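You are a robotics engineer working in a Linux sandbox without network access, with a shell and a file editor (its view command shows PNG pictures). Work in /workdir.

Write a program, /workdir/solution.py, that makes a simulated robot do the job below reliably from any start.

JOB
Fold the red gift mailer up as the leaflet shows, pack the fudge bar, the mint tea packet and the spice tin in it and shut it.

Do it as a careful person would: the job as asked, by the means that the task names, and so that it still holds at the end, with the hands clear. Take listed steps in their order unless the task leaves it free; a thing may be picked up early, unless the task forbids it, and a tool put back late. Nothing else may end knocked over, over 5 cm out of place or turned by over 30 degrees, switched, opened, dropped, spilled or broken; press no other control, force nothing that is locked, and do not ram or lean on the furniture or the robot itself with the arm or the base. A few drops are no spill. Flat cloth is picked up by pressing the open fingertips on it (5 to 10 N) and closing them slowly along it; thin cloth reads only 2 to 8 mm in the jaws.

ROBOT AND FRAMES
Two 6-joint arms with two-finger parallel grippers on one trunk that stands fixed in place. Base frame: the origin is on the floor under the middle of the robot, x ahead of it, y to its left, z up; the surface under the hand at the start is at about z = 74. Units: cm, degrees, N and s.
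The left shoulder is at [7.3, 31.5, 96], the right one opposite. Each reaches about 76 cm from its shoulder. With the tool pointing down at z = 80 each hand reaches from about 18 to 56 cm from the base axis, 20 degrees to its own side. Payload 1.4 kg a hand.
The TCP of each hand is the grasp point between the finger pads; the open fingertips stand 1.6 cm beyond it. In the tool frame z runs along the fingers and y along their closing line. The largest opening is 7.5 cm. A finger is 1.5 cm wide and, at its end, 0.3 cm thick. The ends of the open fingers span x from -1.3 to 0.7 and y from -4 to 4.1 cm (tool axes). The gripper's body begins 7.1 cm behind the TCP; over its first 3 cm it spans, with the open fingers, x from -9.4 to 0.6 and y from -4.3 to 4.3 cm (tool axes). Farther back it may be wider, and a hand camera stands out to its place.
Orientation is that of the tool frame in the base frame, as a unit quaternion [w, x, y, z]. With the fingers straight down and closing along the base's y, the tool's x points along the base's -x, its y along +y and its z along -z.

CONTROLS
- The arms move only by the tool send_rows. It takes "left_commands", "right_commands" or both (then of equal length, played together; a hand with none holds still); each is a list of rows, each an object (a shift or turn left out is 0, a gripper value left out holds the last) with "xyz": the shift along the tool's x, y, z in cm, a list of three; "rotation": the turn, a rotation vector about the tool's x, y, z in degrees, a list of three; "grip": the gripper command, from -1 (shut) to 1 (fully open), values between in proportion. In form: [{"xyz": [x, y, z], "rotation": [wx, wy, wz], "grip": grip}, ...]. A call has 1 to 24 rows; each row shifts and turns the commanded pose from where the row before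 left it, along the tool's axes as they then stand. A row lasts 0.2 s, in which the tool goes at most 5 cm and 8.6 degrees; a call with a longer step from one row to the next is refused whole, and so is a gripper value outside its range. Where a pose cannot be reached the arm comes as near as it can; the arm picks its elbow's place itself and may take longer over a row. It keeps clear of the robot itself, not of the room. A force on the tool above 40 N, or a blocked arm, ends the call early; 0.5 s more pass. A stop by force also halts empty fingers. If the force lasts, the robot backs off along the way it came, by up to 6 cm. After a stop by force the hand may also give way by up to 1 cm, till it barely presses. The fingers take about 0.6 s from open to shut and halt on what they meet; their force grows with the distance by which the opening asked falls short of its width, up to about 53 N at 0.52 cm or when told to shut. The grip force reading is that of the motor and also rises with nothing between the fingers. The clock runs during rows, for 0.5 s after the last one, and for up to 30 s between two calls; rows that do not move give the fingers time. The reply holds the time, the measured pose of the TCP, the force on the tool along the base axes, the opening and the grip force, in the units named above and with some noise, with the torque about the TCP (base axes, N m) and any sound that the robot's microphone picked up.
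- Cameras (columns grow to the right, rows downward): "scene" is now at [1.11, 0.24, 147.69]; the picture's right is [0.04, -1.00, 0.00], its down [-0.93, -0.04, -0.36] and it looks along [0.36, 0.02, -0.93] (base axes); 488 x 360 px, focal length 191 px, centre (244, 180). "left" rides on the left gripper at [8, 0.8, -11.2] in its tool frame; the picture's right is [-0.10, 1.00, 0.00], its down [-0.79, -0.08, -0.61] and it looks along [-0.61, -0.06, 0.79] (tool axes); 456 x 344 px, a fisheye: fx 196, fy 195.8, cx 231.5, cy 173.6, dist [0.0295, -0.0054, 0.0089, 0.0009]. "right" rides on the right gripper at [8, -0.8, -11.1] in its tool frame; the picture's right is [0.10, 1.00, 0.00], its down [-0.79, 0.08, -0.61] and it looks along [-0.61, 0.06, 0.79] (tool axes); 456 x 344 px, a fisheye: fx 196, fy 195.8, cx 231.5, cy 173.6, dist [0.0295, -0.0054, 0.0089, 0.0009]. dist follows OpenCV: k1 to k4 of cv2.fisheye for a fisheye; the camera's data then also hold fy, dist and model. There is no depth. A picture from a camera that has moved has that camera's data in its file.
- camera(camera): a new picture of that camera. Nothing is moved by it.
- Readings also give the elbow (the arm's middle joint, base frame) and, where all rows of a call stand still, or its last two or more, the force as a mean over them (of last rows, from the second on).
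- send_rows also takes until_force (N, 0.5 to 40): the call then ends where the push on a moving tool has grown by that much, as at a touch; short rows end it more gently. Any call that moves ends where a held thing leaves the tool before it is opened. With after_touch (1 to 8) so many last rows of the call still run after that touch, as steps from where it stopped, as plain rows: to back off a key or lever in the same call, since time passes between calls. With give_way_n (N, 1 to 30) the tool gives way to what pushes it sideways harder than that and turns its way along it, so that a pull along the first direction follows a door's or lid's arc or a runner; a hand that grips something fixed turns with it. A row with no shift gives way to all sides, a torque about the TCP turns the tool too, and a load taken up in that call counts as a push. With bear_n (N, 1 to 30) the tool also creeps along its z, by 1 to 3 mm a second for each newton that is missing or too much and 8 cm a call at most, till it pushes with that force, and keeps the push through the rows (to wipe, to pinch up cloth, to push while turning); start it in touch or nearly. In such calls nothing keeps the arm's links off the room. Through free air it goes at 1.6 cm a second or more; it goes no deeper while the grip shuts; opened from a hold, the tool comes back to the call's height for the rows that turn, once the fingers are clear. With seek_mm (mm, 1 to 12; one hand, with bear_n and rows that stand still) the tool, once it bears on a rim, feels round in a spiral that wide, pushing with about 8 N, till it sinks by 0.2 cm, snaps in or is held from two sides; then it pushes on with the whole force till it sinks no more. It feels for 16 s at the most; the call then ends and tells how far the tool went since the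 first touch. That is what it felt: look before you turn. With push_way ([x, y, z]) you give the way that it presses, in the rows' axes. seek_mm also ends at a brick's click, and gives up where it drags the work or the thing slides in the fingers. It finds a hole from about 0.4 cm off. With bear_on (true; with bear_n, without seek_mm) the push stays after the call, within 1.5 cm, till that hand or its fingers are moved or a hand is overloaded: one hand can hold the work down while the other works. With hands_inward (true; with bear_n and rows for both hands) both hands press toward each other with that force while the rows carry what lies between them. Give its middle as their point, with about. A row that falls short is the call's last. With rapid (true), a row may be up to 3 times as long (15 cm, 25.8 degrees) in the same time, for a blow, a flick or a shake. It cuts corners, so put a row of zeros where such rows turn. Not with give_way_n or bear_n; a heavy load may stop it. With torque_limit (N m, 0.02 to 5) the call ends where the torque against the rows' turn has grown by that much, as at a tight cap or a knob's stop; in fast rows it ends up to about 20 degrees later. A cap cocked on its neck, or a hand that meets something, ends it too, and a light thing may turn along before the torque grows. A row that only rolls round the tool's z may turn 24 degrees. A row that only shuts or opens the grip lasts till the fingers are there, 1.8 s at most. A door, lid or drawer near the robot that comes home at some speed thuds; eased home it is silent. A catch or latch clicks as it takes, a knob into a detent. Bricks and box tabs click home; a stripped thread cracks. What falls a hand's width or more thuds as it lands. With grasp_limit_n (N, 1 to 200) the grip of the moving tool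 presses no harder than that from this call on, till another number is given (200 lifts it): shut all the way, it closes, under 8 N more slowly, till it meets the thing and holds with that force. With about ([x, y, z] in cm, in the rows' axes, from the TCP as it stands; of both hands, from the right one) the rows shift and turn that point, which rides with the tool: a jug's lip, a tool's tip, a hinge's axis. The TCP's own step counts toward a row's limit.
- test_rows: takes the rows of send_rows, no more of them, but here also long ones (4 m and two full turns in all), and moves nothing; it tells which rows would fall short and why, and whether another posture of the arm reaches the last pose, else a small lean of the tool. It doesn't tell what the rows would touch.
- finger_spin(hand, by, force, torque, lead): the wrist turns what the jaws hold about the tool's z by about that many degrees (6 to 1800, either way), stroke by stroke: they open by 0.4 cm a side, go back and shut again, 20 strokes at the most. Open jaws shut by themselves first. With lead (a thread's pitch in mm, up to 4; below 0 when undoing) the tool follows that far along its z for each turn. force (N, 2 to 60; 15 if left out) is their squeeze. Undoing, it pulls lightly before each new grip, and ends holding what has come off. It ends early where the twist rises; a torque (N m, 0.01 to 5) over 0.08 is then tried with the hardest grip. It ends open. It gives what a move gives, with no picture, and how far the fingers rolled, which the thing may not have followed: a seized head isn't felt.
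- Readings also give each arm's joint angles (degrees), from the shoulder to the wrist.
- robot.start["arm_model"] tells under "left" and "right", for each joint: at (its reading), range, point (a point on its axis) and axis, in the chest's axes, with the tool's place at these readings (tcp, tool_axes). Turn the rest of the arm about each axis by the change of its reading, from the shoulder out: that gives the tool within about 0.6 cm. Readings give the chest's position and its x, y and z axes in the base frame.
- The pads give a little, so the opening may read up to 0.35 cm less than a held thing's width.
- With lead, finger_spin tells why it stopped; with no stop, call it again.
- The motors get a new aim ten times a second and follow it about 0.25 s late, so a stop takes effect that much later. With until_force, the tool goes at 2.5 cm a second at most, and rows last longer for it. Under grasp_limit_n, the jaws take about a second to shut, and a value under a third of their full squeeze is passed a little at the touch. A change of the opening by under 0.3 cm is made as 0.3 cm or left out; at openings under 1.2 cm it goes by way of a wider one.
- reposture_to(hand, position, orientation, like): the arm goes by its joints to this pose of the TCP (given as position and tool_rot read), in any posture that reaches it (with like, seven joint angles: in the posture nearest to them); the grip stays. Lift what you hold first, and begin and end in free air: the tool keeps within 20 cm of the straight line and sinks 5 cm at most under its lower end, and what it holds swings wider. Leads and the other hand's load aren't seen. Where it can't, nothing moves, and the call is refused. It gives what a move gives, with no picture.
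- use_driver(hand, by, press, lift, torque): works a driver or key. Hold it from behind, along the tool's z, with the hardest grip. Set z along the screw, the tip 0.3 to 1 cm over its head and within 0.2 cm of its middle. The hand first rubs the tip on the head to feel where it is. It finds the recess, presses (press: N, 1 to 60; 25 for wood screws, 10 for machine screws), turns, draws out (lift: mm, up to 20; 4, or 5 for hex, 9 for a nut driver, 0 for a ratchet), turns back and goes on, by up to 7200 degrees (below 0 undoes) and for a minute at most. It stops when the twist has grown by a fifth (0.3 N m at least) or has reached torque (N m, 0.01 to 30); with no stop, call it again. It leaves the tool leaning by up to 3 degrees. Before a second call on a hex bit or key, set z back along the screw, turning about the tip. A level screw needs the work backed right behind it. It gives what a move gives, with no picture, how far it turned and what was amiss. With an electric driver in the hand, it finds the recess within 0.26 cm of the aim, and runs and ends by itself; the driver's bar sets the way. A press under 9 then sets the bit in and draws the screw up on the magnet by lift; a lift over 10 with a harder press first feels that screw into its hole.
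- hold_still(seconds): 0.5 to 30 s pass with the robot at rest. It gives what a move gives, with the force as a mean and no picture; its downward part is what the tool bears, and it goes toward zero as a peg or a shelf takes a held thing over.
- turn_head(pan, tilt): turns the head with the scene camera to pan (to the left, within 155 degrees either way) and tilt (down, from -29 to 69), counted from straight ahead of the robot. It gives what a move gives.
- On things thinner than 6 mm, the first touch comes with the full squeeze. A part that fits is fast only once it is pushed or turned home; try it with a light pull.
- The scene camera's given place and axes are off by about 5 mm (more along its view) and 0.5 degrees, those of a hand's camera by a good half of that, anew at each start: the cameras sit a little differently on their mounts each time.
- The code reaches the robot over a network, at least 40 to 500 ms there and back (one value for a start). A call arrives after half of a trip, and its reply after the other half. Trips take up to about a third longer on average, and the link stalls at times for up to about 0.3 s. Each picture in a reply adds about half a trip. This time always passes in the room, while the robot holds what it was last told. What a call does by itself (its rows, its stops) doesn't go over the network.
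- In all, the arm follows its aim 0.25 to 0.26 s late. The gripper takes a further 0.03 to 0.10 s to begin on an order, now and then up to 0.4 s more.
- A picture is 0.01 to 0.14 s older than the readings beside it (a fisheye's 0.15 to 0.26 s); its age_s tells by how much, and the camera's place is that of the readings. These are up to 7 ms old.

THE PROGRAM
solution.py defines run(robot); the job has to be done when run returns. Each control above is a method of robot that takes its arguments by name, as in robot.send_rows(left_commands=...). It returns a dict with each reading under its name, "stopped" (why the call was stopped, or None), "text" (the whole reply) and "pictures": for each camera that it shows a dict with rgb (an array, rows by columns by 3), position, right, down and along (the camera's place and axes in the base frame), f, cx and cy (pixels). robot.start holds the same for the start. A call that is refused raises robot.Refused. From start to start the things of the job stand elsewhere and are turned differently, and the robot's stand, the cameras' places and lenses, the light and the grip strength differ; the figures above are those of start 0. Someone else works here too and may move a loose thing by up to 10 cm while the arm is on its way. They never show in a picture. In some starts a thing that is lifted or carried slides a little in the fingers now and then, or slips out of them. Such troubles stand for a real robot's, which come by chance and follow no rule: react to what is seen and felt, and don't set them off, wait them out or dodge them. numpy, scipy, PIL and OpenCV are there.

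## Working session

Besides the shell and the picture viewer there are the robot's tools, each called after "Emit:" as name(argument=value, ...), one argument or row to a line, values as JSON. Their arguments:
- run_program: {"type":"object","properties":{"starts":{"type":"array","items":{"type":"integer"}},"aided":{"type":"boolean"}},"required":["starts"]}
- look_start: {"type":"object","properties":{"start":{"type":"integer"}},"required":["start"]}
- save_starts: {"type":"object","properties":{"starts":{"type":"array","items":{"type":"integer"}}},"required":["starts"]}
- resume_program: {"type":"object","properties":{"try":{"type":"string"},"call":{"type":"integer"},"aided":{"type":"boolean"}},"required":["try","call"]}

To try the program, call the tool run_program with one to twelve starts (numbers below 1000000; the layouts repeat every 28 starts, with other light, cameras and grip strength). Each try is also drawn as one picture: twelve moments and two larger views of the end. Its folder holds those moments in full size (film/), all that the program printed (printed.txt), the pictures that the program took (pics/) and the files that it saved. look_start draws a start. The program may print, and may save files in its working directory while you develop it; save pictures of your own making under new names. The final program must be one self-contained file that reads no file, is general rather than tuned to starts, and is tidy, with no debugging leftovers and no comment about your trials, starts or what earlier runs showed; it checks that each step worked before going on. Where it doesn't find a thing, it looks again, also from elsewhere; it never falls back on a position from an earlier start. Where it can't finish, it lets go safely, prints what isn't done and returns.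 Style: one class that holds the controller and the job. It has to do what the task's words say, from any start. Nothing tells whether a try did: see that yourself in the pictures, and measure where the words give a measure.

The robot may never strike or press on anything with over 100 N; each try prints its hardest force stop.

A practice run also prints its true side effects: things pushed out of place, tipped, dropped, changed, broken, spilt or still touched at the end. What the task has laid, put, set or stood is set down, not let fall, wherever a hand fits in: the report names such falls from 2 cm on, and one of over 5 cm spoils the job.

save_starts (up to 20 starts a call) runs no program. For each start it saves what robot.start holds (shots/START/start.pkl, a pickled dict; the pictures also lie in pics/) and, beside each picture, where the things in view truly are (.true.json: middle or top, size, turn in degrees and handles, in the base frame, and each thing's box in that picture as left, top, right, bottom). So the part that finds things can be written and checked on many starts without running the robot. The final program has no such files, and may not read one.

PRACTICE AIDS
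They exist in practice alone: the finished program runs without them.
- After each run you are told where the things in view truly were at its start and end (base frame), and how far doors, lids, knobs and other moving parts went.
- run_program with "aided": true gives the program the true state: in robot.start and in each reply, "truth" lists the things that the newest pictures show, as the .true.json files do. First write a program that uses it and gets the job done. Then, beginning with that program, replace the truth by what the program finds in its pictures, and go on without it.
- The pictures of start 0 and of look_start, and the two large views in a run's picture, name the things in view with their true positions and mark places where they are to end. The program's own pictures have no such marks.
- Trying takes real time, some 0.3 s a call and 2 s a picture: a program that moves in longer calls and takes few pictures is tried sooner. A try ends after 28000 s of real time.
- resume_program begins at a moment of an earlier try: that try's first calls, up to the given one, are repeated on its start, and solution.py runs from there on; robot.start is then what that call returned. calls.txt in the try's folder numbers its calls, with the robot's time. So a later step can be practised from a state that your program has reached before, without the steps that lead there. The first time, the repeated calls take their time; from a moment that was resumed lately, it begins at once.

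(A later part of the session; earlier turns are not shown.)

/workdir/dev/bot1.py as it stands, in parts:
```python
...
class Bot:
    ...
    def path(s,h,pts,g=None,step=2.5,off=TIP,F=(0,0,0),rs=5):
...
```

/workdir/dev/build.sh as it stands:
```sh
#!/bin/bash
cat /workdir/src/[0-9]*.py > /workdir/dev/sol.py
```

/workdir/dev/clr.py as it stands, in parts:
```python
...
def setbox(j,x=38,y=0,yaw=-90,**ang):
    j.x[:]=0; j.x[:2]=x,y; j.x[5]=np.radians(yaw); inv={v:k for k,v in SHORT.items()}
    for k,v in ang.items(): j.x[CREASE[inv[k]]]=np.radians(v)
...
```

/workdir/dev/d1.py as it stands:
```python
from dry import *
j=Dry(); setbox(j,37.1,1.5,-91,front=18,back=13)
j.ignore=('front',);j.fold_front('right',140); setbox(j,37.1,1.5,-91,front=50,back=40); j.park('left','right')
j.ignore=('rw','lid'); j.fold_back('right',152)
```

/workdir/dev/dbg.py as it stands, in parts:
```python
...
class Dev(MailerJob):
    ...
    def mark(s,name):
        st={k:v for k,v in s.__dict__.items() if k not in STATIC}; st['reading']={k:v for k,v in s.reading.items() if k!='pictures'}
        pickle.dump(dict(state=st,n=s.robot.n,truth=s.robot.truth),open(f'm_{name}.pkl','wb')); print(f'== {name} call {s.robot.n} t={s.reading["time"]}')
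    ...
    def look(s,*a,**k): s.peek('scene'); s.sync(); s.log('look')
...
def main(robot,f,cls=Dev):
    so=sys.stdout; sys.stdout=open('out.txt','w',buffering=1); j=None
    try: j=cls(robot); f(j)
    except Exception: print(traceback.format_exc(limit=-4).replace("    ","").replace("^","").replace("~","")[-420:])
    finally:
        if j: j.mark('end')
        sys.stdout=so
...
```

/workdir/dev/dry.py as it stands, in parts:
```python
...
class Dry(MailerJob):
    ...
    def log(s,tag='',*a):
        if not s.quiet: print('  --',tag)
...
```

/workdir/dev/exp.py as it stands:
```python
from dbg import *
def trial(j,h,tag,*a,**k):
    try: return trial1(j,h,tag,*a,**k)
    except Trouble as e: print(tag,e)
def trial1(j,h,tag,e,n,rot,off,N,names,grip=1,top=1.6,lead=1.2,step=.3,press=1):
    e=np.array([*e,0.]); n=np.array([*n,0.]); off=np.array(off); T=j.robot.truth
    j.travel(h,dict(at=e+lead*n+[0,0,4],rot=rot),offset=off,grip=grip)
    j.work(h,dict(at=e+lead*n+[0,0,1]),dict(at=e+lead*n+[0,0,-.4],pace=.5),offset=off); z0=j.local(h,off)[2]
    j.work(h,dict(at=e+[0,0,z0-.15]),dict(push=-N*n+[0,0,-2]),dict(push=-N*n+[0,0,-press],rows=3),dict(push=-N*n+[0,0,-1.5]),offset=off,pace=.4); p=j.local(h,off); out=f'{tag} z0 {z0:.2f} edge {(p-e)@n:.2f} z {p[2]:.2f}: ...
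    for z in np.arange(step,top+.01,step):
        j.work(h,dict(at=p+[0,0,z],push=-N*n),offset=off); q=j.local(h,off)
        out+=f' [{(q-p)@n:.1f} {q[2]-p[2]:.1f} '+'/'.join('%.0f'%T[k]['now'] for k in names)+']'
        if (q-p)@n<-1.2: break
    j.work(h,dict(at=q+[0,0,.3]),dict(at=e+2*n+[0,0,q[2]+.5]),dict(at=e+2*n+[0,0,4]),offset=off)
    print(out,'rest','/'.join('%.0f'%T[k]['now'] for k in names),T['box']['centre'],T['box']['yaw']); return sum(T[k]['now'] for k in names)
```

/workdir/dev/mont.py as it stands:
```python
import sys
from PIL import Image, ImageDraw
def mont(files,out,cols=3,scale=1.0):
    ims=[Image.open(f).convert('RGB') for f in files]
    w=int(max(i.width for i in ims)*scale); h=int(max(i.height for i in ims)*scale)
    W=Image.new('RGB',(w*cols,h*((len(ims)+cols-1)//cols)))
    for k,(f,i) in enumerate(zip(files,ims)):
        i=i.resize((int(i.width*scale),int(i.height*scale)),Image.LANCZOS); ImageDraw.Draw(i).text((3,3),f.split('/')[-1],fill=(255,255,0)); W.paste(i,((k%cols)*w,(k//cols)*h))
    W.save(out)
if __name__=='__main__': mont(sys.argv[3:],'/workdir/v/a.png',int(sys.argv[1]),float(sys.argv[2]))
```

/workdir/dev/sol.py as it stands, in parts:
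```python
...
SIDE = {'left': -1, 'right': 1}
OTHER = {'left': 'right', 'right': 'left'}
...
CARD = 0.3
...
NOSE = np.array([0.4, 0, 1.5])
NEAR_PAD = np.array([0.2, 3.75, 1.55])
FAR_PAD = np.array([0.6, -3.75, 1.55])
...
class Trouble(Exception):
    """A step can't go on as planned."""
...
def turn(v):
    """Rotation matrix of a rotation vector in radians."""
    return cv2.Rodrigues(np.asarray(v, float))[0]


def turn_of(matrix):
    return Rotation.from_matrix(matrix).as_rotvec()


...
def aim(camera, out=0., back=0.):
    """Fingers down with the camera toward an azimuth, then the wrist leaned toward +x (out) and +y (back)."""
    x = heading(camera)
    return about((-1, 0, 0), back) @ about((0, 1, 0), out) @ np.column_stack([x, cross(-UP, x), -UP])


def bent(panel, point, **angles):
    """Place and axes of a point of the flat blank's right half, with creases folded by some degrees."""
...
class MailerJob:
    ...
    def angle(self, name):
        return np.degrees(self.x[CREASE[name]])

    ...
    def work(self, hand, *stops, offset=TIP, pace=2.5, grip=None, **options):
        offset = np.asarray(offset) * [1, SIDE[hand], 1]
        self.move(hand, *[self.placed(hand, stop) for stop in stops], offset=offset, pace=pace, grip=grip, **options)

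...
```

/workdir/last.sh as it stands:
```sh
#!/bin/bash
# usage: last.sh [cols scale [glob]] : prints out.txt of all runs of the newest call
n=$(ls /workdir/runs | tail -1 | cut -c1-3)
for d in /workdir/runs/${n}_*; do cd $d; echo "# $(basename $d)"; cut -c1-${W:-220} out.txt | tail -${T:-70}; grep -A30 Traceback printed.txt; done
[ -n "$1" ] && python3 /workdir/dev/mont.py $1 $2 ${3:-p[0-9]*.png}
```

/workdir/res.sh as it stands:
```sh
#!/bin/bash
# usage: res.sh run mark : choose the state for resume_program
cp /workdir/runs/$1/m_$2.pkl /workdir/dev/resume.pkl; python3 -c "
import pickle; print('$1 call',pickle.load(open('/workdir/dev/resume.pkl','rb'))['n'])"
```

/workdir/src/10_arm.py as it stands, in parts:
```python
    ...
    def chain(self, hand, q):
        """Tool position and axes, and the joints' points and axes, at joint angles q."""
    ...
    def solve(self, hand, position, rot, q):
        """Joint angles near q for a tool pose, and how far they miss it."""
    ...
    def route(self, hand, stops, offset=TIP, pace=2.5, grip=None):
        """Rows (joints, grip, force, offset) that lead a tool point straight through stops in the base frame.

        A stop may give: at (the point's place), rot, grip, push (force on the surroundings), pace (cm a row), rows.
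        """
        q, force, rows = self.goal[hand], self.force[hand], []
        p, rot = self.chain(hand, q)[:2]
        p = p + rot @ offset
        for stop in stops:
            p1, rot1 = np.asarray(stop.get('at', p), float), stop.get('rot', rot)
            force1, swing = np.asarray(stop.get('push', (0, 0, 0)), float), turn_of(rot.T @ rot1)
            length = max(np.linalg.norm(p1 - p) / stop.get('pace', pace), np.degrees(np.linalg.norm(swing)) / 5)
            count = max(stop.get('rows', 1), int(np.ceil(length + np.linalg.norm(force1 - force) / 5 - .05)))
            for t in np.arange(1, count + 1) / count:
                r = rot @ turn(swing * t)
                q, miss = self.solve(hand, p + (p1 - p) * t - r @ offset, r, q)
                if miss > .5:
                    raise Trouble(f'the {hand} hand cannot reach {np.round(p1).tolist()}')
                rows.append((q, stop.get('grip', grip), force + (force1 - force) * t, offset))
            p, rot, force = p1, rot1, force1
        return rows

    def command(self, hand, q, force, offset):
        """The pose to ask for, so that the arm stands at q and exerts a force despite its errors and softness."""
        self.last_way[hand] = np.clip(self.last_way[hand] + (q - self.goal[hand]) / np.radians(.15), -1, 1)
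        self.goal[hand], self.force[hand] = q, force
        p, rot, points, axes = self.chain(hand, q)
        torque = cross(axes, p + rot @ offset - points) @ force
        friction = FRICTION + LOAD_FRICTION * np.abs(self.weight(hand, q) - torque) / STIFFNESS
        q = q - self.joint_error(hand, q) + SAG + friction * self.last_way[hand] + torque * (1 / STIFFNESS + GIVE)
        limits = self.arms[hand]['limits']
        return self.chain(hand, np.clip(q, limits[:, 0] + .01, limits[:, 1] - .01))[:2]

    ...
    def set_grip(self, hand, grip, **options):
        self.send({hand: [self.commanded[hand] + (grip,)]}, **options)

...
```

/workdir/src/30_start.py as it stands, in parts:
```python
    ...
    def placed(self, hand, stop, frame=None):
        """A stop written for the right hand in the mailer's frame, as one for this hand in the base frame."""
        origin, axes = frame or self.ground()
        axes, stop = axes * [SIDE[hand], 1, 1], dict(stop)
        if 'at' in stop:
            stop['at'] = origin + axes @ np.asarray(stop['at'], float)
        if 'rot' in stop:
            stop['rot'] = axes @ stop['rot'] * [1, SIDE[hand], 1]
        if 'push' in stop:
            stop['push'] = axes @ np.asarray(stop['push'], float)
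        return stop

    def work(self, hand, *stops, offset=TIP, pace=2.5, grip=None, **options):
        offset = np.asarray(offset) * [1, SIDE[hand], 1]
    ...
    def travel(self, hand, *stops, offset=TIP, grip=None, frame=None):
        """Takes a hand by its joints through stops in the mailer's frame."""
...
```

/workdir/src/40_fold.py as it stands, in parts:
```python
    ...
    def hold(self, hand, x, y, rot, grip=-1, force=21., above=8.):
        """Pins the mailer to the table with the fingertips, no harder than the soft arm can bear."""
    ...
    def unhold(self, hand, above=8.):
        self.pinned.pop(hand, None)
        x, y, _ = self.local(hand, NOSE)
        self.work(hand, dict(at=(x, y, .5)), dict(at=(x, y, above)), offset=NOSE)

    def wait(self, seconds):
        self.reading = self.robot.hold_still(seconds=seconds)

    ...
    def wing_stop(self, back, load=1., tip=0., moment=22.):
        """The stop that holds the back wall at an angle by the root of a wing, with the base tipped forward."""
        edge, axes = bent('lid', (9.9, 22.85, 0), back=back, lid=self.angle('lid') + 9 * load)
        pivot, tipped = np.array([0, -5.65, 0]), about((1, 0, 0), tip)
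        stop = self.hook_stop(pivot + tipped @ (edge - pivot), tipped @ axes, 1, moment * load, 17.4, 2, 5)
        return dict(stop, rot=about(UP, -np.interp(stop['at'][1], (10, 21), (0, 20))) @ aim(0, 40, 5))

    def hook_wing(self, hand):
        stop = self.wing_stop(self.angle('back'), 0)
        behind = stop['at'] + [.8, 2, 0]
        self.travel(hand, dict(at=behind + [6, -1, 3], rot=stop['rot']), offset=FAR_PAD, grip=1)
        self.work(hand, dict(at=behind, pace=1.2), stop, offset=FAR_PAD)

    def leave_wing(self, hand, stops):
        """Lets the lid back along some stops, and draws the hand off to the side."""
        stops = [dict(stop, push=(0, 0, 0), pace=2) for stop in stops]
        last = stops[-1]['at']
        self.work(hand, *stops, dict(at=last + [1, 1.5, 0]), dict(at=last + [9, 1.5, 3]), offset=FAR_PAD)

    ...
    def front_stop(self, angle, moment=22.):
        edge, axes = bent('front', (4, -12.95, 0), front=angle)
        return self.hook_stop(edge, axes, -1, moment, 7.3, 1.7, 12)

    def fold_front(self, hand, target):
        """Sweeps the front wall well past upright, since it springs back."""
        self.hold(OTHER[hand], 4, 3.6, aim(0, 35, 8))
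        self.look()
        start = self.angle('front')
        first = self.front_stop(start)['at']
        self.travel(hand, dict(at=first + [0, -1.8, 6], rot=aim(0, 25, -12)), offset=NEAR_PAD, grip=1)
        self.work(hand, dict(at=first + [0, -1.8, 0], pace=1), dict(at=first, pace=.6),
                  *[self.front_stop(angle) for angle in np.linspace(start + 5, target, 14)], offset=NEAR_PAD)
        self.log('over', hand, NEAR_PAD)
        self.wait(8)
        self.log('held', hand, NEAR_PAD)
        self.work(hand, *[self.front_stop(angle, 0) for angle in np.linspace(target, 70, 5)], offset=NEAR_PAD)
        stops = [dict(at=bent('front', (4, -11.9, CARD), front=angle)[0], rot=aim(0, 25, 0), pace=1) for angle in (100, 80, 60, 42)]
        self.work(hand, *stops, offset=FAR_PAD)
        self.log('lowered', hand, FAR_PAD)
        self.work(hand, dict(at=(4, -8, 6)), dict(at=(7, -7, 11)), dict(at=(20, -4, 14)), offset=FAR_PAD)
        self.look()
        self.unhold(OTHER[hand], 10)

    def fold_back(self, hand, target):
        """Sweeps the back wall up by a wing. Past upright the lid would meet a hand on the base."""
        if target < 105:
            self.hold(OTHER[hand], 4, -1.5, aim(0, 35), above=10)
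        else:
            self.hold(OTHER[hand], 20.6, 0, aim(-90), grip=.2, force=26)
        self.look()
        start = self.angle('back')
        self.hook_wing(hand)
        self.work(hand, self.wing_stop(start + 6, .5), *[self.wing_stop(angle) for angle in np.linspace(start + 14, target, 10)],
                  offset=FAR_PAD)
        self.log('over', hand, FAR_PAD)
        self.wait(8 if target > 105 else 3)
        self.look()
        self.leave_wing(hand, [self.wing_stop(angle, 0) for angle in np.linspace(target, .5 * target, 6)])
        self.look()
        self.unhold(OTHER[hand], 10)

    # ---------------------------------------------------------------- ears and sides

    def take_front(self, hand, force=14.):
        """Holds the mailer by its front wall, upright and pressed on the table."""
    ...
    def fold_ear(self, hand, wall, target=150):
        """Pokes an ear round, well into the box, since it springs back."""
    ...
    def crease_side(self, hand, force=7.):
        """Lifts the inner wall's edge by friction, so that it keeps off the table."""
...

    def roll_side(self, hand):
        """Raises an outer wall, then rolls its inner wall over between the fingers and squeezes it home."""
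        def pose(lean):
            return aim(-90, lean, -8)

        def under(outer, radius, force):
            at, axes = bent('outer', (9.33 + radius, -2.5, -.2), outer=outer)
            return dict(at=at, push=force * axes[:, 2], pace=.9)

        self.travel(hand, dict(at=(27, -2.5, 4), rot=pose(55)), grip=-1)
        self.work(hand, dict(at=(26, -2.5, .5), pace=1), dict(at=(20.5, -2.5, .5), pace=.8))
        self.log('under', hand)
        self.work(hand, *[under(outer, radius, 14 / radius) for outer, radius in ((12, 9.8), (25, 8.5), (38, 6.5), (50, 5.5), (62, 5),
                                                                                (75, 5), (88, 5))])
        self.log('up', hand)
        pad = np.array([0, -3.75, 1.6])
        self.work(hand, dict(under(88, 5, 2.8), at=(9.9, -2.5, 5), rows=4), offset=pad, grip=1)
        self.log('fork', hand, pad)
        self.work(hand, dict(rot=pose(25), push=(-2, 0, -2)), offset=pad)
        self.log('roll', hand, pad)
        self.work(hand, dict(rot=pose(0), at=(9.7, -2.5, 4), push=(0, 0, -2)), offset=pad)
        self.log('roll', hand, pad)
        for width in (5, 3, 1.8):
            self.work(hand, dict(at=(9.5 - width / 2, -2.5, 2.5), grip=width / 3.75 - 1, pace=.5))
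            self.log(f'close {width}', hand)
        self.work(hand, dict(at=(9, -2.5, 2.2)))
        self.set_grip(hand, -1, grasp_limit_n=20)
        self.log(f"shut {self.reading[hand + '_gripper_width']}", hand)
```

Emit:
resume_program(
  try="038_start12",
  call=77,
  aided=true,
)

```text
start 12: the program ran to its end; ended at 197 s after 9 calls; force stops 0; side effects: treats is still touched; treats front is still touched; picture: runs/044_start12/film.png
truly, at the start (base frame, cm): red gift mailer middle [42.2, 1.8, 74.1], turned -96.0 degrees; fudge bar middle [56.1, 19.9, 74.9], turned 15.0 degrees; red gift mailer inside top [42.6, 1.8, 74.3], turned -96.0 degrees; mint tea packet middle [46.1, 33.8, 74.9], turned 78.0 degrees; spice tin middle [44.4, -36.0, 74.9], turned -123.0 degrees; red gift mailer right front ear middle [31.9, -8.7, 74.1], turned to -0.0 degrees (shut 90.0, open 0.0); red gift mailer right wall top middle [40.5, -15.1, 74.1], turned to 0.0 degrees (shut 90.0, open 0.0); red gift mailer right outer wall middle [40.9, -11.1, 74.1], turned to -0.0 degrees (shut 90.0, open 0.0); red gift mailer right inner wall middle [40.1, -19.0, 74.1], turned to 0.0 degrees (shut 90.0, open 0.0); red gift mailer front wall middle [33.0, 2.8, 74.1], turned to -0.0 degrees (shut 90.0, open 0.0); red gift mailer right back ear middle [50.1, -10.6, 74.1], turned to 0.0 degrees (shut 90.0, open 0.0); red gift mailer back wall middle [51.5, 0.8, 74.1], turned to -0.0 degrees (shut 90.0, open 0.0); red gift mailer left front ear middle [34.3, 14.2, 74.1], turned to -0.0 degrees (shut 90.0, open 0.0); red gift mailer right lid wing middle [59.4, -11.0, 74.1], turned to 0.0 degrees (shut 90.0, open 0.0); red gift mailer left outer wall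 middle [43.6, 14.7, 74.1], turned to -0.0 degrees (shut 90.0, open 0.0); red gift mailer lid middle [60.6, -0.1, 74.1], turned to -0.0 degrees (shut 90.0, open 0.0)
truly, at the end (base frame, cm): red gift mailer middle [37.0, 1.6, 74.1], turned -91.0 degrees; fudge bar middle [56.2, 19.9, 74.9], turned 15.0 degrees; red gift mailer inside top [37.4, 1.6, 74.3], turned -91.0 degrees; mint tea packet middle [46.1, 33.8, 74.9], turned 78.0 degrees; spice tin middle [44.4, -36.0, 74.9], turned -123.0 degrees; red gift mailer front wall middle [29.0, 1.7, 76.9], turned to 48.8 degrees (shut 90.0, open 0.0); red gift mailer back wall middle [46.2, 1.5, 75.0], turned to 12.7 degrees (shut 90.0, open 0.0); red gift mailer left back ear middle [46.3, 13.0, 74.9], turned to -0.0 degrees (shut 90.0, open 0.0); red gift mailer left outer wall middle [37.2, 14.6, 74.2], turned to 0.0 degrees (shut 90.0, open 0.0); red gift mailer right front ear middle [28.8, -9.8, 76.8], turned to -0.8 degrees (shut 90.0, open 0.0); red gift mailer left wall top middle [37.3, 18.6, 74.2], turned to -0.0 degrees (shut 90.0, open 0.0); red gift mailer left front ear middle [29.2, 13.3, 76.8], turned to -0.8 degrees (shut 90.0, open 0.0); red gift mailer left lid wing middle [55.3, 12.2, 76.8], turned to -0.0 degrees (shut 90.0, open 0.0); red gift mailer lid middle [55.2, 1.3, 76.8], turned to -1.5 degrees (shut 90.0, open 0.0); red gift mailer left inner wall middle [37.3, 22.5, 74.2], turned to 0.0 degrees (shut 90.0, open 0.0); red gift mailer right outer wall middle [36.8, -11.4, 74.2], turned to 0.0 degrees (shut 90.0, open 0.0)
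truly, parts that move: red gift mailer right front ear turns from 90 (shut) to 0 (open) degrees: -0 at the start, -8.1 to -0 on the way, -0.8 at the end; red gift mailer right wall top turns from 90 (shut) to 0 (open) degrees: 0 at the start, 0 to 0 on the way, -0 at the end; red gift mailer right outer wall turns from 90 (shut) to 0 (open) degrees: -0 at the start, -0 to 3.9 on the way, 0 at the end; red gift mailer right inner wall turns from 90 (shut) to 0 (open) degrees: 0 at the start, 0 to 0 on the way, 0 at the end; red gift mailer front wall turns from 90 (shut) to 0 (open) degrees: -0 at the start, -0 to 139.1 on the way, 48.8 at the end; red gift mailer right back ear turns from 90 (shut) to 0 (open) degrees: 0 at the start, 0 to 0 on the way, -0 at the end; red gift mailer back wall turns from 90 (shut) to 0 (open) degrees: -0 at the start, -0 to 38.8 on the way, 12.7 at the end; red gift mailer left front ear turns from 90 (shut) to 0 (open) degrees: -0 at the start, -8.1 to -0 on the way, -0.8 at the end
```

```bash
cd /workdir; W=200 ./last.sh
```

```text
# 044_start12
79 hold 21 d -4.0,3.7,-0.1 at -4.6,3.3,-0.6 F -0,-3,22 | 37.0,1.6,74.1 -91 t0 front=18 back=13
80 look | 37.0,1.6,74.1 -91 t0 front=18 back=13
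83 over d 4.0,-1.5,3.9 at 4.4,-1.9,4.1 F 6,-10,7 | 37.0,1.6,74.1 -91 t0 front=137 back=13 lid=-2 lfe=-4 rfe=-4
84 held d 4.0,-1.5,3.9 at 4.4,-1.8,3.9 F 5,-9,6 | 37.0,1.6,74.1 -91 t0 front=139 back=13 lid=-2 lfe=-8 rfe=-8
NOTE 86 right hand out of reach, approached as far as the arm can row 12 (row 12: the arm would meet the robot's body; short by 0.7 cm and 0.0 degrees)
g.py", line 45, in play
MailerJob.play(s,routes,**kw)

  File "/workdir/dev/sol.py", line 264, in play
self.send(poses, **options)

  File "/workdir/dev/sol.py", line 285, in send
raise Trouble(self.reading['stopped'] or f'{short[0]}: {self.reading[short[0]]}')
sol.Trouble: right hand out of reach, approached as far as the arm can: row 12 (row 12: the arm would meet the robot's body; short by 0.7 cm and 0.0 degrees)

== end call 86 t=196.9
```

```bash
cd /workdir; python3 - <<'E'
import re
p='src/40_fold.py'; s=open(p).read()
old=s[s.index("        stops = [dict(at=bent('front', (4, -11.9, CARD)"):s.index("    def fold_back(")]
new='''        stops = [dict(at=bent('front', (4, -11.9, CARD), front=angle)[0], pace=1) for angle in (100, 80, 60, 44)]
        self.work(hand, dict(at=(4, -5.6, 10), rot=aim(0, 25)))
        self.work(hand, dict(at=(4, -4, 9), rows=3), *stops, grip=-1)
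        self.log('lowered', hand)
        self.work(hand, dict(at=(4, -8, 6)), dict(at=(7, -7, 11)), dict(at=(20, -4, 14)))
        self.look()
        self.unhold(OTHER[hand], 10)

'''
s=s.replace(old,new); open(p,'w').write(s)
E
bash dev/build.sh; cd dev; python3 d1.py | head -12
```

```text
l 14: 
l 10: 
  -- hold 21
r 14: 
r+l 30: LR rail/rail 1.1@29-29; LR rail/f- 1.1@28-29; LR f-/f- 1.3@28-29; LR f+/f- 1.4@29-29
  -- over
  -- held
r+l 9: LR rail/rail 1.1@0-0; LR rail/f- 1.1@0-2; LR f-/f- 1.3@0-0; LR f+/f- 1.4@0-0
r+l 3: 
r+l 14: 
  -- lowered
r+l 10: 
```

Emit:
resume_program(
  try="038_start12",
  call=77,
  aided=true,
)

```text
start 12: the program ran to its end; ended at 339 s after 59 calls; force stops 0; side effects: treats front is still touched; picture: runs/045_start12/film.png
truly, at the start (base frame, cm): red gift mailer middle [42.2, 1.8, 74.1], turned -96.0 degrees; fudge bar middle [56.1, 19.9, 74.9], turned 15.0 degrees; red gift mailer inside top [42.6, 1.8, 74.3], turned -96.0 degrees; mint tea packet middle [46.1, 33.8, 74.9], turned 78.0 degrees; spice tin middle [44.4, -36.0, 74.9], turned -123.0 degrees; red gift mailer right front ear middle [31.9, -8.7, 74.1], turned to -0.0 degrees (shut 90.0, open 0.0); red gift mailer right wall top middle [40.5, -15.1, 74.1], turned to 0.0 degrees (shut 90.0, open 0.0); red gift mailer right outer wall middle [40.9, -11.1, 74.1], turned to -0.0 degrees (shut 90.0, open 0.0); red gift mailer right inner wall middle [40.1, -19.0, 74.1], turned to 0.0 degrees (shut 90.0, open 0.0); red gift mailer front wall middle [33.0, 2.8, 74.1], turned to -0.0 degrees (shut 90.0, open 0.0); red gift mailer right back ear middle [50.1, -10.6, 74.1], turned to 0.0 degrees (shut 90.0, open 0.0); red gift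 mailer back wall middle [51.5, 0.8, 74.1], turned to -0.0 degrees (shut 90.0, open 0.0); red gift mailer left front ear middle [34.3, 14.2, 74.1], turned to -0.0 degrees (shut 90.0, open 0.0); red gift mailer right lid wing middle [59.4, -11.0, 74.1], turned to 0.0 degrees (shut 90.0, open 0.0); red gift mailer left outer wall middle [43.6, 14.7, 74.1], turned to -0.0 degrees (shut 90.0, open 0.0); red gift mailer lid middle [60.6, -0.1, 74.1], turned to -0.0 degrees (shut 90.0, open 0.0)
truly, at the end (base frame, cm): red gift mailer middle [37.0, 1.6, 74.2], turned -92.0 degrees; fudge bar middle [56.2, 19.9, 74.9], turned 15.0 degrees; red gift mailer inside top [37.4, 1.6, 74.3], turned -92.0 degrees; mint tea packet middle [46.1, 33.8, 74.9], turned 78.0 degrees; spice tin middle [44.4, -36.0, 74.9], turned -123.0 degrees; red gift mailer front wall middle [31.2, 1.7, 77.8], turned to 87.4 degrees (shut 90.0, open 0.0); red gift mailer left front ear middle [31.5, 13.3, 77.7], turned to -0.8 degrees (shut 90.0, open 0.0); red gift mailer right inner wall middle [36.5, -18.9, 75.9], turned to 28.9 degrees (shut 90.0, open 0.0); red gift mailer left outer wall middle [37.4, 14.6, 74.2], turned to 0.1 degrees (shut 90.0, open 0.0); red gift mailer right wall top middle [36.6, -15.4, 74.2], turned to -0.1 degrees (shut 90.0, open 0.0); red gift mailer back wall middle [43.7, 1.4, 77.7], turned to 74.5 degrees (shut 90.0, open 0.0); red gift mailer right front ear middle [33.5, -7.1, 77.8], turned to 95.9 degrees (shut 90.0, open 0.0); red gift mailer left back ear middle [44.0, 12.9, 77.5], turned to -1.1 degrees (shut 90.0, open 0.0); red gift mailer left wall top middle [37.5, 18.6, 74.2], turned to -0.1 degrees (shut 90.0, open 0.0); red gift mailer right outer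 wall middle [36.7, -11.4, 74.2], turned to 0.0 degrees (shut 90.0, open 0.0); red gift mailer lid middle [44.7, 1.4, 86.7], turned to 14.5 degrees (shut 90.0, open 0.0)
truly, parts that move: red gift mailer right front ear turns from 90 (shut) to 0 (open) degrees: -0 at the start, -8.1 to 162.9 on the way, 95.9 at the end; red gift mailer right wall top turns from 90 (shut) to 0 (open) degrees: 0 at the start, -0.1 to 8.9 on the way, -0.1 at the end; red gift mailer right outer wall turns from 90 (shut) to 0 (open) degrees: -0 at the start, -0 to 0.2 on the way, 0 at the end; red gift mailer right inner wall turns from 90 (shut) to 0 (open) degrees: 0 at the start, 0 to 57.3 on the way, 28.9 at the end; red gift mailer front wall turns from 90 (shut) to 0 (open) degrees: -0 at the start, -0 to 139 on the way, 87.4 at the end; red gift mailer right back ear turns from 90 (shut) to 0 (open) degrees: 0 at the start, -1.1 to 163.4 on the way, 96.6 at the end; red gift mailer back wall turns from 90 (shut) to 0 (open) degrees: -0 at the start, -0 to 83.3 on the way, 74.5 at the end; red gift mailer left front ear turns from 90 (shut) to 0 (open) degrees: -0 at the start, -8.1 to -0 on the way, -0.8 at the end
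```

```bash
cd /workdir; W=200 ./last.sh
```

```text
# 045_start12
79 hold 21 d -4.0,3.7,-0.1 at -4.6,3.3,-0.6 F -0,-3,22 | 37.0,1.6,74.1 -91 t0 front=18 back=13
80 look | 37.0,1.6,74.1 -91 t0 front=18 back=13
83 over d 4.0,-1.5,3.9 at 4.3,-1.9,4.0 F 5,-10,7 | 37.0,1.6,74.1 -91 t0 front=137 back=13 lid=-2 lfe=-4 rfe=-4
84 held d 4.0,-1.5,3.9 at 4.3,-1.8,4.0 F 5,-8,7 | 37.0,1.6,74.1 -91 t0 front=139 back=13 lid=-2 lfe=-8 rfe=-8
87 lowered d 4.0,-10.0,4.6 at 4.0,-9.3,4.8 F -3,5,-1 | 37.0,1.6,74.1 -91 t0 front=45 back=13
89 look | 37.0,1.6,74.1 -91 t0 front=65 back=13
== c call 90 t=204.8
92 hold 19 d -4.0,-1.5,0.3 at -4.2,-2.4,0.2 F -0,-0,23 | 37.1,1.6,74.1 -91 t0 front=66 back=13
93 look | 37.1,1.6,74.1 -91 t0 front=66 back=13
97 over d 9.9,9.7,14.8 at 10.0,10.0,15.0 F -1,8,-0 | 37.1,1.6,74.1 -91 t0 front=66 back=70 lid=8 rw=3
99 look | 37.1,1.6,74.1 -91 t0 front=66 back=71 lid=8 rw=3
101 look | 37.1,1.6,74.1 -91 t0 front=66 back=33 lt=2
== d call 102 t=232.5
104 hold 26 d -20.6,-0.0,0.3 at -20.7,-0.0,0.0 F 2,2,26 | 37.1,1.6,74.2 -91 t0 front=67 back=32
105 look | 37.1,1.6,74.2 -91 t0 front=67 back=32
109 over d 9.9,-8.2,6.2 at 10.1,-7.7,6.7 F 4,0,9 | 37.1,1.6,74.2 -91 t0 front=61 back=139 lid=29 lbe=-4 rfe=-3 rw=8
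111 look | 37.1,1.6,74.2 -91 t0 front=59 back=140 lid=29 lbe=-8 rfe=-3 rw=9
113 look | 37.1,1.6,74.2 -91 t0 front=65 back=83 lid=15 rfe=-3? rw=10
== e call 114 t=270.1
118 front held 0.22 d -3.2,-5.9,4.2 at -3.4,-6.3,4.0 F 3,-1,13 | 37.1,1.6,74.2 -91 t0 front=87 back=80 lid=15 rw=10
119 look | 37.1,1.6,74.2 -91 t0 front=87 back=80 lid=15 rw=10
== f call 119 t=280.6
122 over d 5.4,4.1,1.5 at 5.6,4.3,1.2 F 2,-4,4 | 37.1,1.6,74.2 -91 t0 front=87 back=75 lid=15 rbe=162 rw=10
123 held d 5.4,4.1,1.5 at 5.6,4.4,1.2 F 3,-4,4 | 37.1,1.6,74.2 -91 t0 front=87 back=74 lid=15 rbe=163 rw=10
124 left d 19.7,2.5,5.9 at 19.9,3.0,6.0 F -1,-1,-2 | 37.1,1.6,74.2 -91 t0 front=87 back=75 lid=14 rbe=97 rw=10
127 over d 5.7,-3.4,1.4 at 5.8,-3.9,1.0 F 1,3,1 | 37.0,1.6,74.2 -91 t0 front=87 back=75 lid=14 rfe=163 rbe=97 rw=10
128 held d 5.7,-3.4,1.4 at 5.8,-3.9,0.9 F 1,3,1 | 37.0,1.6,74.2 -91 t0 front=87 back=75 lid=15 rfe=163 rbe=97 rw=10?
129 left d 19.7,-2.2,5.5 at 19.9,-1.4,5.6 F -0,-0,-3 | 37.0,1.6,74.2 -91 t0 front=87 back=75 lid=14 rfe=96 rbe=97 rw=10
130 look | 37.0,1.6,74.2 -91 t0 front=87 back=75 lid=14 rfe=96 rbe=97 rw=10
== g call 130 t=320.7
132 seated d 24.2,-3.0,-0.0 at 24.2,-3.0,0.2 F 8,-3,5 | 37.0,1.6,74.2 -92 t0 front=87 back=75 lid=15 rfe=96 rbe=97 rw=10?
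133 lifted d 19.6,-3.0,7.0 at 20.1,-3.0,7.0 F 6,-1,3 | 37.0,1.6,74.2 -91 t0 front=87 back=75 lid=14 rfe=96 rbe=97 rw=9 rt=9 ri=55
136 look | 37.0,1.6,74.2 -92 t0 front=87 back=74 lid=14 rfe=96 rbe=97? rw=9 ri=29
== h call 136 t=338.4
== end call 136 t=338.4
```

```bash
cd /workdir; python3 - <<'E'
p='src/10_arm.py'; s=open(p).read()
old=s[s.index("        A stop may give: at"):s.index("    def command(")]
new='''        A stop may give: at (the point's place), rot, grip, push (force on the surroundings), pace (cm a row), rows,
        and pad (a new offset on a finger pad, which the jaws then open or close to).
        """
        q, force, rows = self.goal[hand], self.force[hand], []
        p, rot = self.chain(hand, q)[:2]
        p = p + rot @ offset
        for stop in stops:
            p1, rot1, offset1 = np.asarray(stop.get('at', p), float), stop.get('rot', rot), stop.get('pad', offset)
            force1, swing = np.asarray(stop.get('push', (0, 0, 0)), float), turn_of(rot.T @ rot1)
            length = max(np.linalg.norm(p1 - p) / stop.get('pace', pace), np.degrees(np.linalg.norm(swing)) / 5,
                         abs(offset1[1] - offset[1]) / .3)
            count = max(stop.get('rows', 1), int(np.ceil(length + np.linalg.norm(force1 - force) / 5 - .05)))
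            for t in np.arange(1, count + 1) / count:
                r, point = rot @ turn(swing * t), offset + (offset1 - offset) * t
                q, miss = self.solve(hand, p + (p1 - p) * t - r @ point, r, q)
                if miss > .5:
                    raise Trouble(f'the {hand} hand cannot reach {np.round(p1).tolist()}')
                jaws = min(abs(point[1]) / 1.875 - 1, 1) if 'pad' in stop else stop.get('grip', grip)
                rows.append((q, jaws, force + (force1 - force) * t, point))
            p, rot, force, offset = p1, rot1, force1, offset1
        return rows

'''
s=s.replace(old,new); open(p,'w').write(s)
p='src/30_start.py'; s=open(p).read()
s=s.replace("""            stop['push'] = axes @ np.asarray(stop['push'], float)
""","""            stop['push'] = axes @ np.asarray(stop['push'], float)
        if 'pad' in stop:
            stop['pad'] = np.asarray(stop['pad']) * [1, SIDE[hand], 1]
"""); open(p,'w').write(s)
p='src/40_fold.py'; s=open(p).read()
old=s[s.index("        self.work(hand, *[self.front_stop(angle, 0) for angle in np.linspace(target, 70, 5)]"):s.index("    # ---------------------------------------------------------------- ears and sides")]
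new='''        stops = [self.front_stop(angle, 0) for angle in np.linspace(target, 55, 6)]
        self.work(hand, *stops, dict(at=stops[-1]['at'] + [3, -1, 7]), dict(at=(20, -10, 14)), offset=NEAR_PAD)
        self.look()
        self.unhold(OTHER[hand], 10)

    def sweep_wing(self, hand, target):
        start = self.angle('back')
        self.hook_wing(hand)
        self.work(hand, self.wing_stop(start + 6, .5), *[self.wing_stop(angle) for angle in np.linspace(start + 14, target, 10)],
                  offset=FAR_PAD)
        self.log('swept', hand, FAR_PAD)

    def raise_back(self, hand, target=72):
        """Sweeps the back wall up by a wing, as far as the lid keeps clear of a hand on the base."""
        self.hold(OTHER[hand], 4, -1.5, aim(0, 35), above=10)
        self.look()
        self.sweep_wing(hand, target)
        self.wait(3)
        self.leave_wing(hand, [self.wing_stop(angle, 0) for angle in np.linspace(target, .5 * target, 6)])
        self.look()
        self.unhold(OTHER[hand], 10)

    def back_stop(self, angle, moment=24.):
        at, axes = bent('back', (7, 11.7, -.3), back=angle)
        return dict(at=at, push=moment / 6 * axes[:, 2], pace=1)

    def fold_back(self, hand, target=158):
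        """Sweeps the back wall over by a wing, then slides down onto the wall itself and presses it nearly flat."""
        self.hold(OTHER[hand], 20.6, 0, aim(-90), grip=.2, force=26)
        self.look()
        self.sweep_wing(hand, 130)
        at, axes = bent('lid', (7, 19, -.3), back=132, lid=self.angle('lid') + 9)
        self.work(hand, dict(self.wing_stop(130), pad=NOSE), dict(at=at, push=1.8 * axes[:, 2], pace=1), self.back_stop(134),
                  offset=FAR_PAD)
        self.log('slid', hand, NOSE)
        self.work(hand, *[self.back_stop(angle) for angle in np.linspace(140, target, 4)], offset=NOSE)
        self.log('over', hand, NOSE)
        self.wait(8)
        self.look()
        stops = [dict(self.back_stop(angle, 0), rot=aim(0, 45, lean)) for angle, lean in ((145, 5), (130, 8), (115, 15))]
        self.work(hand, *stops, dict(self.back_stop(115), at=stops[-1]['at'] + [4, 0, 0], push=(0, 0, 0)), offset=NOSE)
        self.log('back', hand, NOSE)
        self.work(hand, dict(at=(17, 5, 7)), dict(at=(22, 3, 10), rot=aim(0, 40)), offset=NOSE)
        self.look()
        self.unhold(OTHER[hand], 10)

'''
s=s.replace(old,new)
old=s[s.index("    def roll_side("):]
new='''    def roll_side(self, hand, y=-2.):
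        """Raises an outer wall, then rolls its inner wall over between the fingers and squeezes it home."""
        def pose(lean):
            return aim(-90, lean, np.interp(lean, (25, 55), (-16, -8)))

        def under(outer, radius, force):
            at, axes = bent('outer', (9.33 + radius, y, -.2), outer=outer)
            return dict(at=at, push=force * axes[:, 2], pace=.9)

        def pad(width):
            return np.array([0, -width / 2, 1.6])

        self.travel(hand, dict(at=(27, y, 4), rot=pose(55)), grip=-1)
        self.work(hand, dict(at=(26, y, .5), pace=1), dict(at=(20.5, y, .5), pace=.8))
        self.log('under', hand)
        self.work(hand, *[under(outer, radius, 14 / radius) for outer, radius in ((12, 9.8), (25, 8.5), (38, 6.5), (50, 5.5), (62, 5),
                                                                                (75, 5), (88, 5))])
        self.log('up', hand)
        self.work(hand, dict(at=(9.9, y, 5), push=(-2.8, 0, 0), pad=pad(7.5)))
        self.log('fork', hand, pad(7.5))
        self.work(hand, dict(rot=pose(25), push=(-2, 0, -2)), offset=pad(7.5))
        self.log('roll', hand, pad(7.5))
        self.work(hand, dict(rot=pose(0), at=(9.6, y, 4), push=(0, 0, -2)), offset=pad(7.5))
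        self.log('roll', hand, pad(7.5))
        last = 7.5
        for width in (5, 3, 1.8):
            self.work(hand, dict(at=(9.5, y, 2.5), pad=pad(width), pace=.5), offset=pad(last))
            self.log(f'close {width}', hand)
            last = width
        self.work(hand, dict(at=(9, y, 2.2)))
        self.set_grip(hand, -1, grasp_limit_n=20)
        self.log(f"shut {self.reading[hand + '_gripper_width']}", hand)
'''
s=s.replace(old,new)
open(p,'w').write(s)
E
bash dev/build.sh; cat > dev/d1.py <<'E'
from dry import *
j=Dry(); setbox(j,37.1,1.5,-91,front=80,back=33)
j.ignore=('rw','lid'); j.fold_back('right')
setbox(j,37.1,1.5,-91,front=87,back=90,lid=-3,rbe=90,rfe=90); j.ignore=('front',);j.take_front('left'); j.ignore=(); j.roll_side('right')
E
cd dev; python3 d1.py
```

```text
l 8: 
l 11: 
  -- hold 26
r 13: 
r+l 9: 
r+l 34: 
  -- swept
r+l 25: 
  -- slid
r+l 4: 
  -- over
r+l 11: 
  -- back
r+l 7: 
l 10: 
l 20: 
l 6: 
l 3: 
  -- front held 7.5
r 13: 
r+l 11: 
  -- under
r+l 17: r:rail/rw 0.0@14-16
  -- up
r+l 13: r:f+/rw 0.0@2-10; r:rail/rw 0.0@0-12; r:f+/rfe 0.0@0-2
  -- fork
r+l 7: r:rail/rw 0.0@0-6
  -- roll
r+l 6: r:j5/flap 0.3@2-5; r:f-/rfe 0.5@5-5; r:rail/rw 0.8@0-2; LR f+/f+ 1.4@5-5
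  -- roll
r+l 5: r:j5/flap 0.2@0-4; r:f-/rfe 0.4@0-4; r:f-/rbe 0.4@4-4; r:rail/lid 0.9@2-4; r:rail/rw 0.9@2-4
  -- close 5
r+l 4: r:j5/flap 0.1@0-3; r:f-/rfe 0.3@0-3; r:f-/rbe 0.4@0-3; r:rail/lid 0.9@0-3; r:rail/rw 0.9@0-3
  -- close 3
r+l 2: r:j5/flap 0.1@0-1; r:f-/rfe 0.3@0-1; r:f-/rbe 0.4@0-1; r:rail/lid 0.9@0-1; r:rail/rw 0.9@0-1
  -- close 1.8
r+l 1: r:j5/flap 0.1@0-0; r:rail/lid 1.0@0-0; r:rail/rw 1.0@0-0
  -- shut 7.5
```

```bash
cd /workdir; sed -i 's/np.interp(lean, (25, 55), (-16, -8))/-20/' src/40_fold.py; bash dev/build.sh; cat > solution.py <<'E'
import sys; sys.path.insert(0,'/workdir/dev')
from exp import *
def job(j):
    j.fold_back('right'); j.mark('e')
    j.take_front('left'); j.look(); j.mark('f')
    j.fold_ear('right','back',165); j.fold_ear('right','front',156); j.look(); j.mark('g')
    j.crease_side('right'); j.look(); j.mark('h')
    j.roll_side('right'); j.look(); j.mark('i')
def run(robot): main(robot,job)
E
./res.sh 038_start12 d; cd dev; python3 d1.py | tail -18
```

```text
038_start12 call 99
r+l 11: 
  -- under
r+l 17: 
  -- up
r+l 13: r:f+/rfe 0.0@0-4
  -- fork
r+l 7: 
  -- roll
r+l 6: r:f-/rfe 0.5@5-5; LR f+/f+ 1.4@5-5; LR j5/j5 1.5@5-5; LR f-/f+ 1.5@5-5
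  -- roll
r+l 5: r:f-/rfe 0.4@0-4
  -- close 5
r+l 4: r:f-/rfe 0.3@0-3
  -- close 3
r+l 2: r:f-/rfe 0.3@0-1
  -- close 1.8
r+l 1: 
  -- shut 7.5
```

Emit:
resume_program(
  try="038_start12",
  call=99,
  aided=true,
)

```text
start 12: the program ran to its end; ended at 369 s after 50 calls; force stops 0; side effects: treats front is still touched; treats right roll is still touched; treats right inner is still touched; picture: runs/046_start12/film.png
truly, at the start (base frame, cm): red gift mailer middle [42.2, 1.8, 74.1], turned -96.0 degrees; fudge bar middle [56.1, 19.9, 74.9], turned 15.0 degrees; red gift mailer inside top [42.6, 1.8, 74.3], turned -96.0 degrees; mint tea packet middle [46.1, 33.8, 74.9], turned 78.0 degrees; spice tin middle [44.4, -36.0, 74.9], turned -123.0 degrees; red gift mailer right front ear middle [31.9, -8.7, 74.1], turned to -0.0 degrees (shut 90.0, open 0.0); red gift mailer right wall top middle [40.5, -15.1, 74.1], turned to 0.0 degrees (shut 90.0, open 0.0); red gift mailer right outer wall middle [40.9, -11.1, 74.1], turned to -0.0 degrees (shut 90.0, open 0.0); red gift mailer right inner wall middle [40.1, -19.0, 74.1], turned to 0.0 degrees (shut 90.0, open 0.0); red gift mailer front wall middle [33.0, 2.8, 74.1], turned to -0.0 degrees (shut 90.0, open 0.0); red gift mailer right back ear middle [50.1, -10.6, 74.1], turned to 0.0 degrees (shut 90.0, open 0.0); red gift mailer back wall middle [51.5, 0.8, 74.1], turned to -0.0 degrees (shut 90.0, open 0.0); red gift mailer left front ear middle [34.3, 14.2, 74.1], turned to -0.0 degrees (shut 90.0, open 0.0); red gift mailer right lid wing middle [59.4, -11.0, 74.1], turned to 0.0 degrees (shut 90.0, open 0.0); red gift mailer left outer wall middle [43.6, 14.7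, 74.1], turned to -0.0 degrees (shut 90.0, open 0.0); red gift mailer lid middle [60.6, -0.1, 74.1], turned to -0.0 degrees (shut 90.0, open 0.0)
truly, at the end (base frame, cm): red gift mailer middle [37.3, 2.4, 74.1], turned -90.0 degrees; fudge bar middle [56.2, 19.9, 74.9], turned 15.0 degrees; red gift mailer inside top [37.7, 2.4, 74.3], turned -90.0 degrees; spice tin middle [44.4, -36.0, 74.9], turned -123.0 degrees; red gift mailer right front ear middle [34.0, -6.4, 77.8], turned to 94.9 degrees (shut 90.0, open 0.0); red gift mailer right outer wall middle [37.3, -8.9, 77.3], turned to 58.0 degrees (shut 90.0, open 0.0); red gift mailer front wall middle [31.5, 2.4, 77.8], turned to 87.8 degrees (shut 90.0, open 0.0); red gift mailer right wall top middle [37.3, -11.0, 80.7], turned to 6.3 degrees (shut 90.0, open 0.0); red gift mailer right inner wall middle [37.3, -7.9, 82.6], turned to 88.3 degrees (shut 90.0, open 0.0); red gift mailer left front ear middle [31.5, 13.9, 77.7], turned to -1.1 degrees (shut 90.0, open 0.0); red gift mailer right back ear middle [41.1, -6.4, 78.1], turned to 95.9 degrees (shut 90.0, open 0.0); red gift mailer left outer wall middle [37.3, 15.4, 74.2], turned to 0.0 degrees (shut 90.0, open 0.0); red gift mailer back wall middle [43.6, 2.4, 77.7], turned to 78.7 degrees (shut 90.0, open 0.0); red gift mailer right lid wing middle [45.4, -8.6, 86.7], turned to 1.1 degrees (shut 90.0, open 0.0); red gift mailer left back ear middle [44.8, 13.5, 77.3], turned to -29.5 degrees (shut 90.0, open 0.0); red gift mailer lid middle [45.4, 2.4, 86.7], turned to -0.0 degrees (shut 90.0, open 0.0)
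truly, parts that move: red gift mailer right front ear turns from 90 (shut) to 0 (open) degrees: -0 at the start, -3.8 to 161.7 on the way, 94.9 at the end; red gift mailer right wall top turns from 90 (shut) to 0 (open) degrees: 0 at the start, -0.4 to 13.6 on the way, 6.3 at the end; red gift mailer right outer wall turns from 90 (shut) to 0 (open) degrees: -0 at the start, -0 to 90.8 on the way, 58 at the end; red gift mailer right inner wall turns from 90 (shut) to 0 (open) degrees: 0 at the start, 0 to 88.3 on the way, 88.3 at the end; red gift mailer front wall turns from 90 (shut) to 0 (open) degrees: -0 at the start, -0 to 136.7 on the way, 87.8 at the end; red gift mailer right back ear turns from 90 (shut) to 0 (open) degrees: 0 at the start, -60.2 to 162.6 on the way, 95.9 at the end; red gift mailer back wall turns from 90 (shut) to 0 (open) degrees: -0 at the start, -0 to 157.3 on the way, 78.7 at the end; red gift mailer left front ear turns from 90 (shut) to 0 (open) degrees: -0 at the start, -3.8 to -0 on the way, -1.1 at the end
```

```bash
cd /workdir; W=200 ./last.sh
```

```text
# 046_start12
101 hold 26 d -20.6,-0.0,0.3 at -20.8,-0.3,0.0 F 2,1,27 | 37.1,1.5,74.2 -91 t0 front=80 back=32
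102 look | 37.1,1.5,74.2 -91 t0 front=80 back=32
106 swept d 9.9,-5.0,11.0 at 10.1,-5.3,10.7 F -1,6,-0 | 37.1,1.5,74.2 -91 t0 front=80 back=134 lid=6 rw=3
108 slid d 7.0,1.8,4.8 at 7.6,0.1,5.1 F 5,-5,10 | 37.2,1.5,74.1 -91 t0 front=80 back=141 lid=2 lbe=-9 rbe=-9
109 over d 7.0,0.2,2.8 at 7.7,-0.2,4.6 F 8,2,20 | 37.2,1.5,74.1 -91 t0 front=80 back=145 lid=2 lbe=-17 rbe=-17 rw=2
111 look | 37.2,1.5,74.1 -91 t0 front=62 back=157 lid=-3 lbe=-17? rbe=-60
112 back d 11.0,3.5,5.8 at 10.5,4.3,6.1 F -2,8,-2 | 37.2,1.5,74.2 -91 t0 front=64 back=111 lbe=-30 rbe=-14
114 look | 37.2,1.5,74.2 -91 t0 front=65 back=93 lid=3 lbe=-30 rbe=-22
== e call 115 t=274.9
119 front held 0.22 d -3.2,-5.9,4.2 at -3.3,-6.3,4.1 F 1,-0,15 | 37.2,1.5,74.2 -91 t0 front=87 back=91 lbe=-30 rbe=-22
120 look | 37.2,1.5,74.2 -91 t0 front=87 back=91 lbe=-30 rbe=-22
== f call 120 t=285.4
123 over d 5.4,3.9,1.2 at 5.6,4.2,0.9 F 2,-4,5 | 37.2,1.5,74.2 -91 t0 front=87 back=83 lbe=-30? rbe=162
124 held d 5.4,3.9,1.2 at 5.6,4.3,0.9 F 2,-4,4 | 37.2,1.5,74.2 -91 t0 front=87 back=82 lbe=-30? rbe=163
125 left d 19.7,2.0,5.3 at 19.9,2.8,5.2 F -0,-0,-3 | 37.2,1.5,74.2 -91 t0 front=87 back=78 lbe=-30 rbe=96
128 over d 5.7,-3.4,1.4 at 5.9,-3.9,0.9 F 1,3,0 | 37.2,1.5,74.2 -91 t0 front=87 back=79 lbe=-29 rfe=162 rbe=96
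129 held d 5.7,-3.4,1.4 at 5.9,-3.9,1.0 F 2,3,-0 | 37.2,1.5,74.2 -91 t0 front=87 back=79 lbe=-29 rfe=161 rbe=96
130 left d 19.7,-2.2,5.5 at 20.0,-1.5,5.3 F -1,-2,-1 | 37.2,1.5,74.2 -91 t0 front=87 back=79 lbe=-29 rfe=95 rbe=96
131 look | 37.2,1.5,74.2 -91 t0 front=87 back=79 lbe=-29 rfe=95 rbe=96
== g call 131 t=325.3
133 seated d 24.2,-3.0,-0.0 at 24.2,-3.1,0.2 F 6,-4,5 | 37.2,1.5,74.2 -91 t0 front=87 back=79 lbe=-29 rfe=95 rbe=96
134 lifted d 19.6,-3.0,7.0 at 20.3,-3.1,6.9 F 6,-2,3 | 37.2,1.5,74.2 -91 t0 front=87 back=79 lbe=-29 rfe=95 rbe=96 rt=11 ri=52
137 look | 37.2,1.5,74.2 -91 t0 front=87 back=79 lbe=-29 rfe=95 rbe=96 ri=27
== h call 137 t=343.0
139 under d 20.5,-2.0,0.5 at 20.6,-1.9,0.5 F 2,3,-4 | 37.2,1.6,74.2 -91 t0 front=87 back=79 lbe=-30 rfe=95 rbe=96 rt=2 ri=31
140 up d 9.9,-2.0,5.1 at 9.5,-1.7,5.5 F 1,3,-4 | 37.2,1.6,74.2 -91 t0 front=88 back=79 lbe=-29 rfe=95 rbe=96 ro=86 ri=27
141 fork d 9.9,-2.0,5.0 at 10.4,-1.7,4.7 F 0,2,-2 | 37.3,2.4,74.2 -90 t0 front=88 back=79 lbe=-30 rfe=109 rbe=96 ro=91 rt=9 ri=41
142 roll d 9.9,-2.0,5.0 at 8.6,-2.4,5.2 F 3,-4,1 | 37.3,2.4,74.1 -90 t0 front=88 back=79 lbe=-30? rfe=98 rbe=96 ro=91 rt=14 ri=76
143 roll d 9.6,-2.0,4.0 at 9.6,-2.3,3.6 F 5,-4,2 | 37.3,2.4,74.2 -90 t0 front=88 back=79 lbe=-30 rfe=95 rbe=96 ro=79 rt=4 ri=68
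144 close 5 d 7.0,-2.0,2.5 at 8.5,-2.3,2.7 F -0,-1,8 | 37.3,2.4,74.1 -90 t0 front=88 back=79 lbe=-30 rfe=95 rbe=96 ro=65 rt=7 ri=84
145 close 3 d 8.0,-2.0,2.5 at 8.4,-2.2,2.8 F -5,2,1 | 37.3,2.4,74.1 -90 t0 front=88 back=79 lbe=-30 rfe=95 rbe=96 ro=65 rt=6 ri=82
146 close 1.8 d 8.6,-2.0,2.5 at 8.8,-2.2,2.7 F -4,1,0 | 37.3,2.4,74.1 -90 t0 front=88 back=79 lbe=-30 rfe=95 rbe=96 ro=62 rt=6 ri=85
148 shut 6.1 d 9.0,-2.0,2.2 at 9.2,-2.2,2.4 F -3,1,-1 | 37.3,2.4,74.1 -90 t0 front=88 back=79 lbe=-30 rfe=95 rbe=96 ro=58 rt=6 ri=88
149 look | 37.3,2.4,74.1 -90 t0 front=88 back=79 lbe=-30 rfe=95 rbe=96 ro=58 rt=6 ri=88
== i call 149 t=368.2
== end call 149 t=368.2
```

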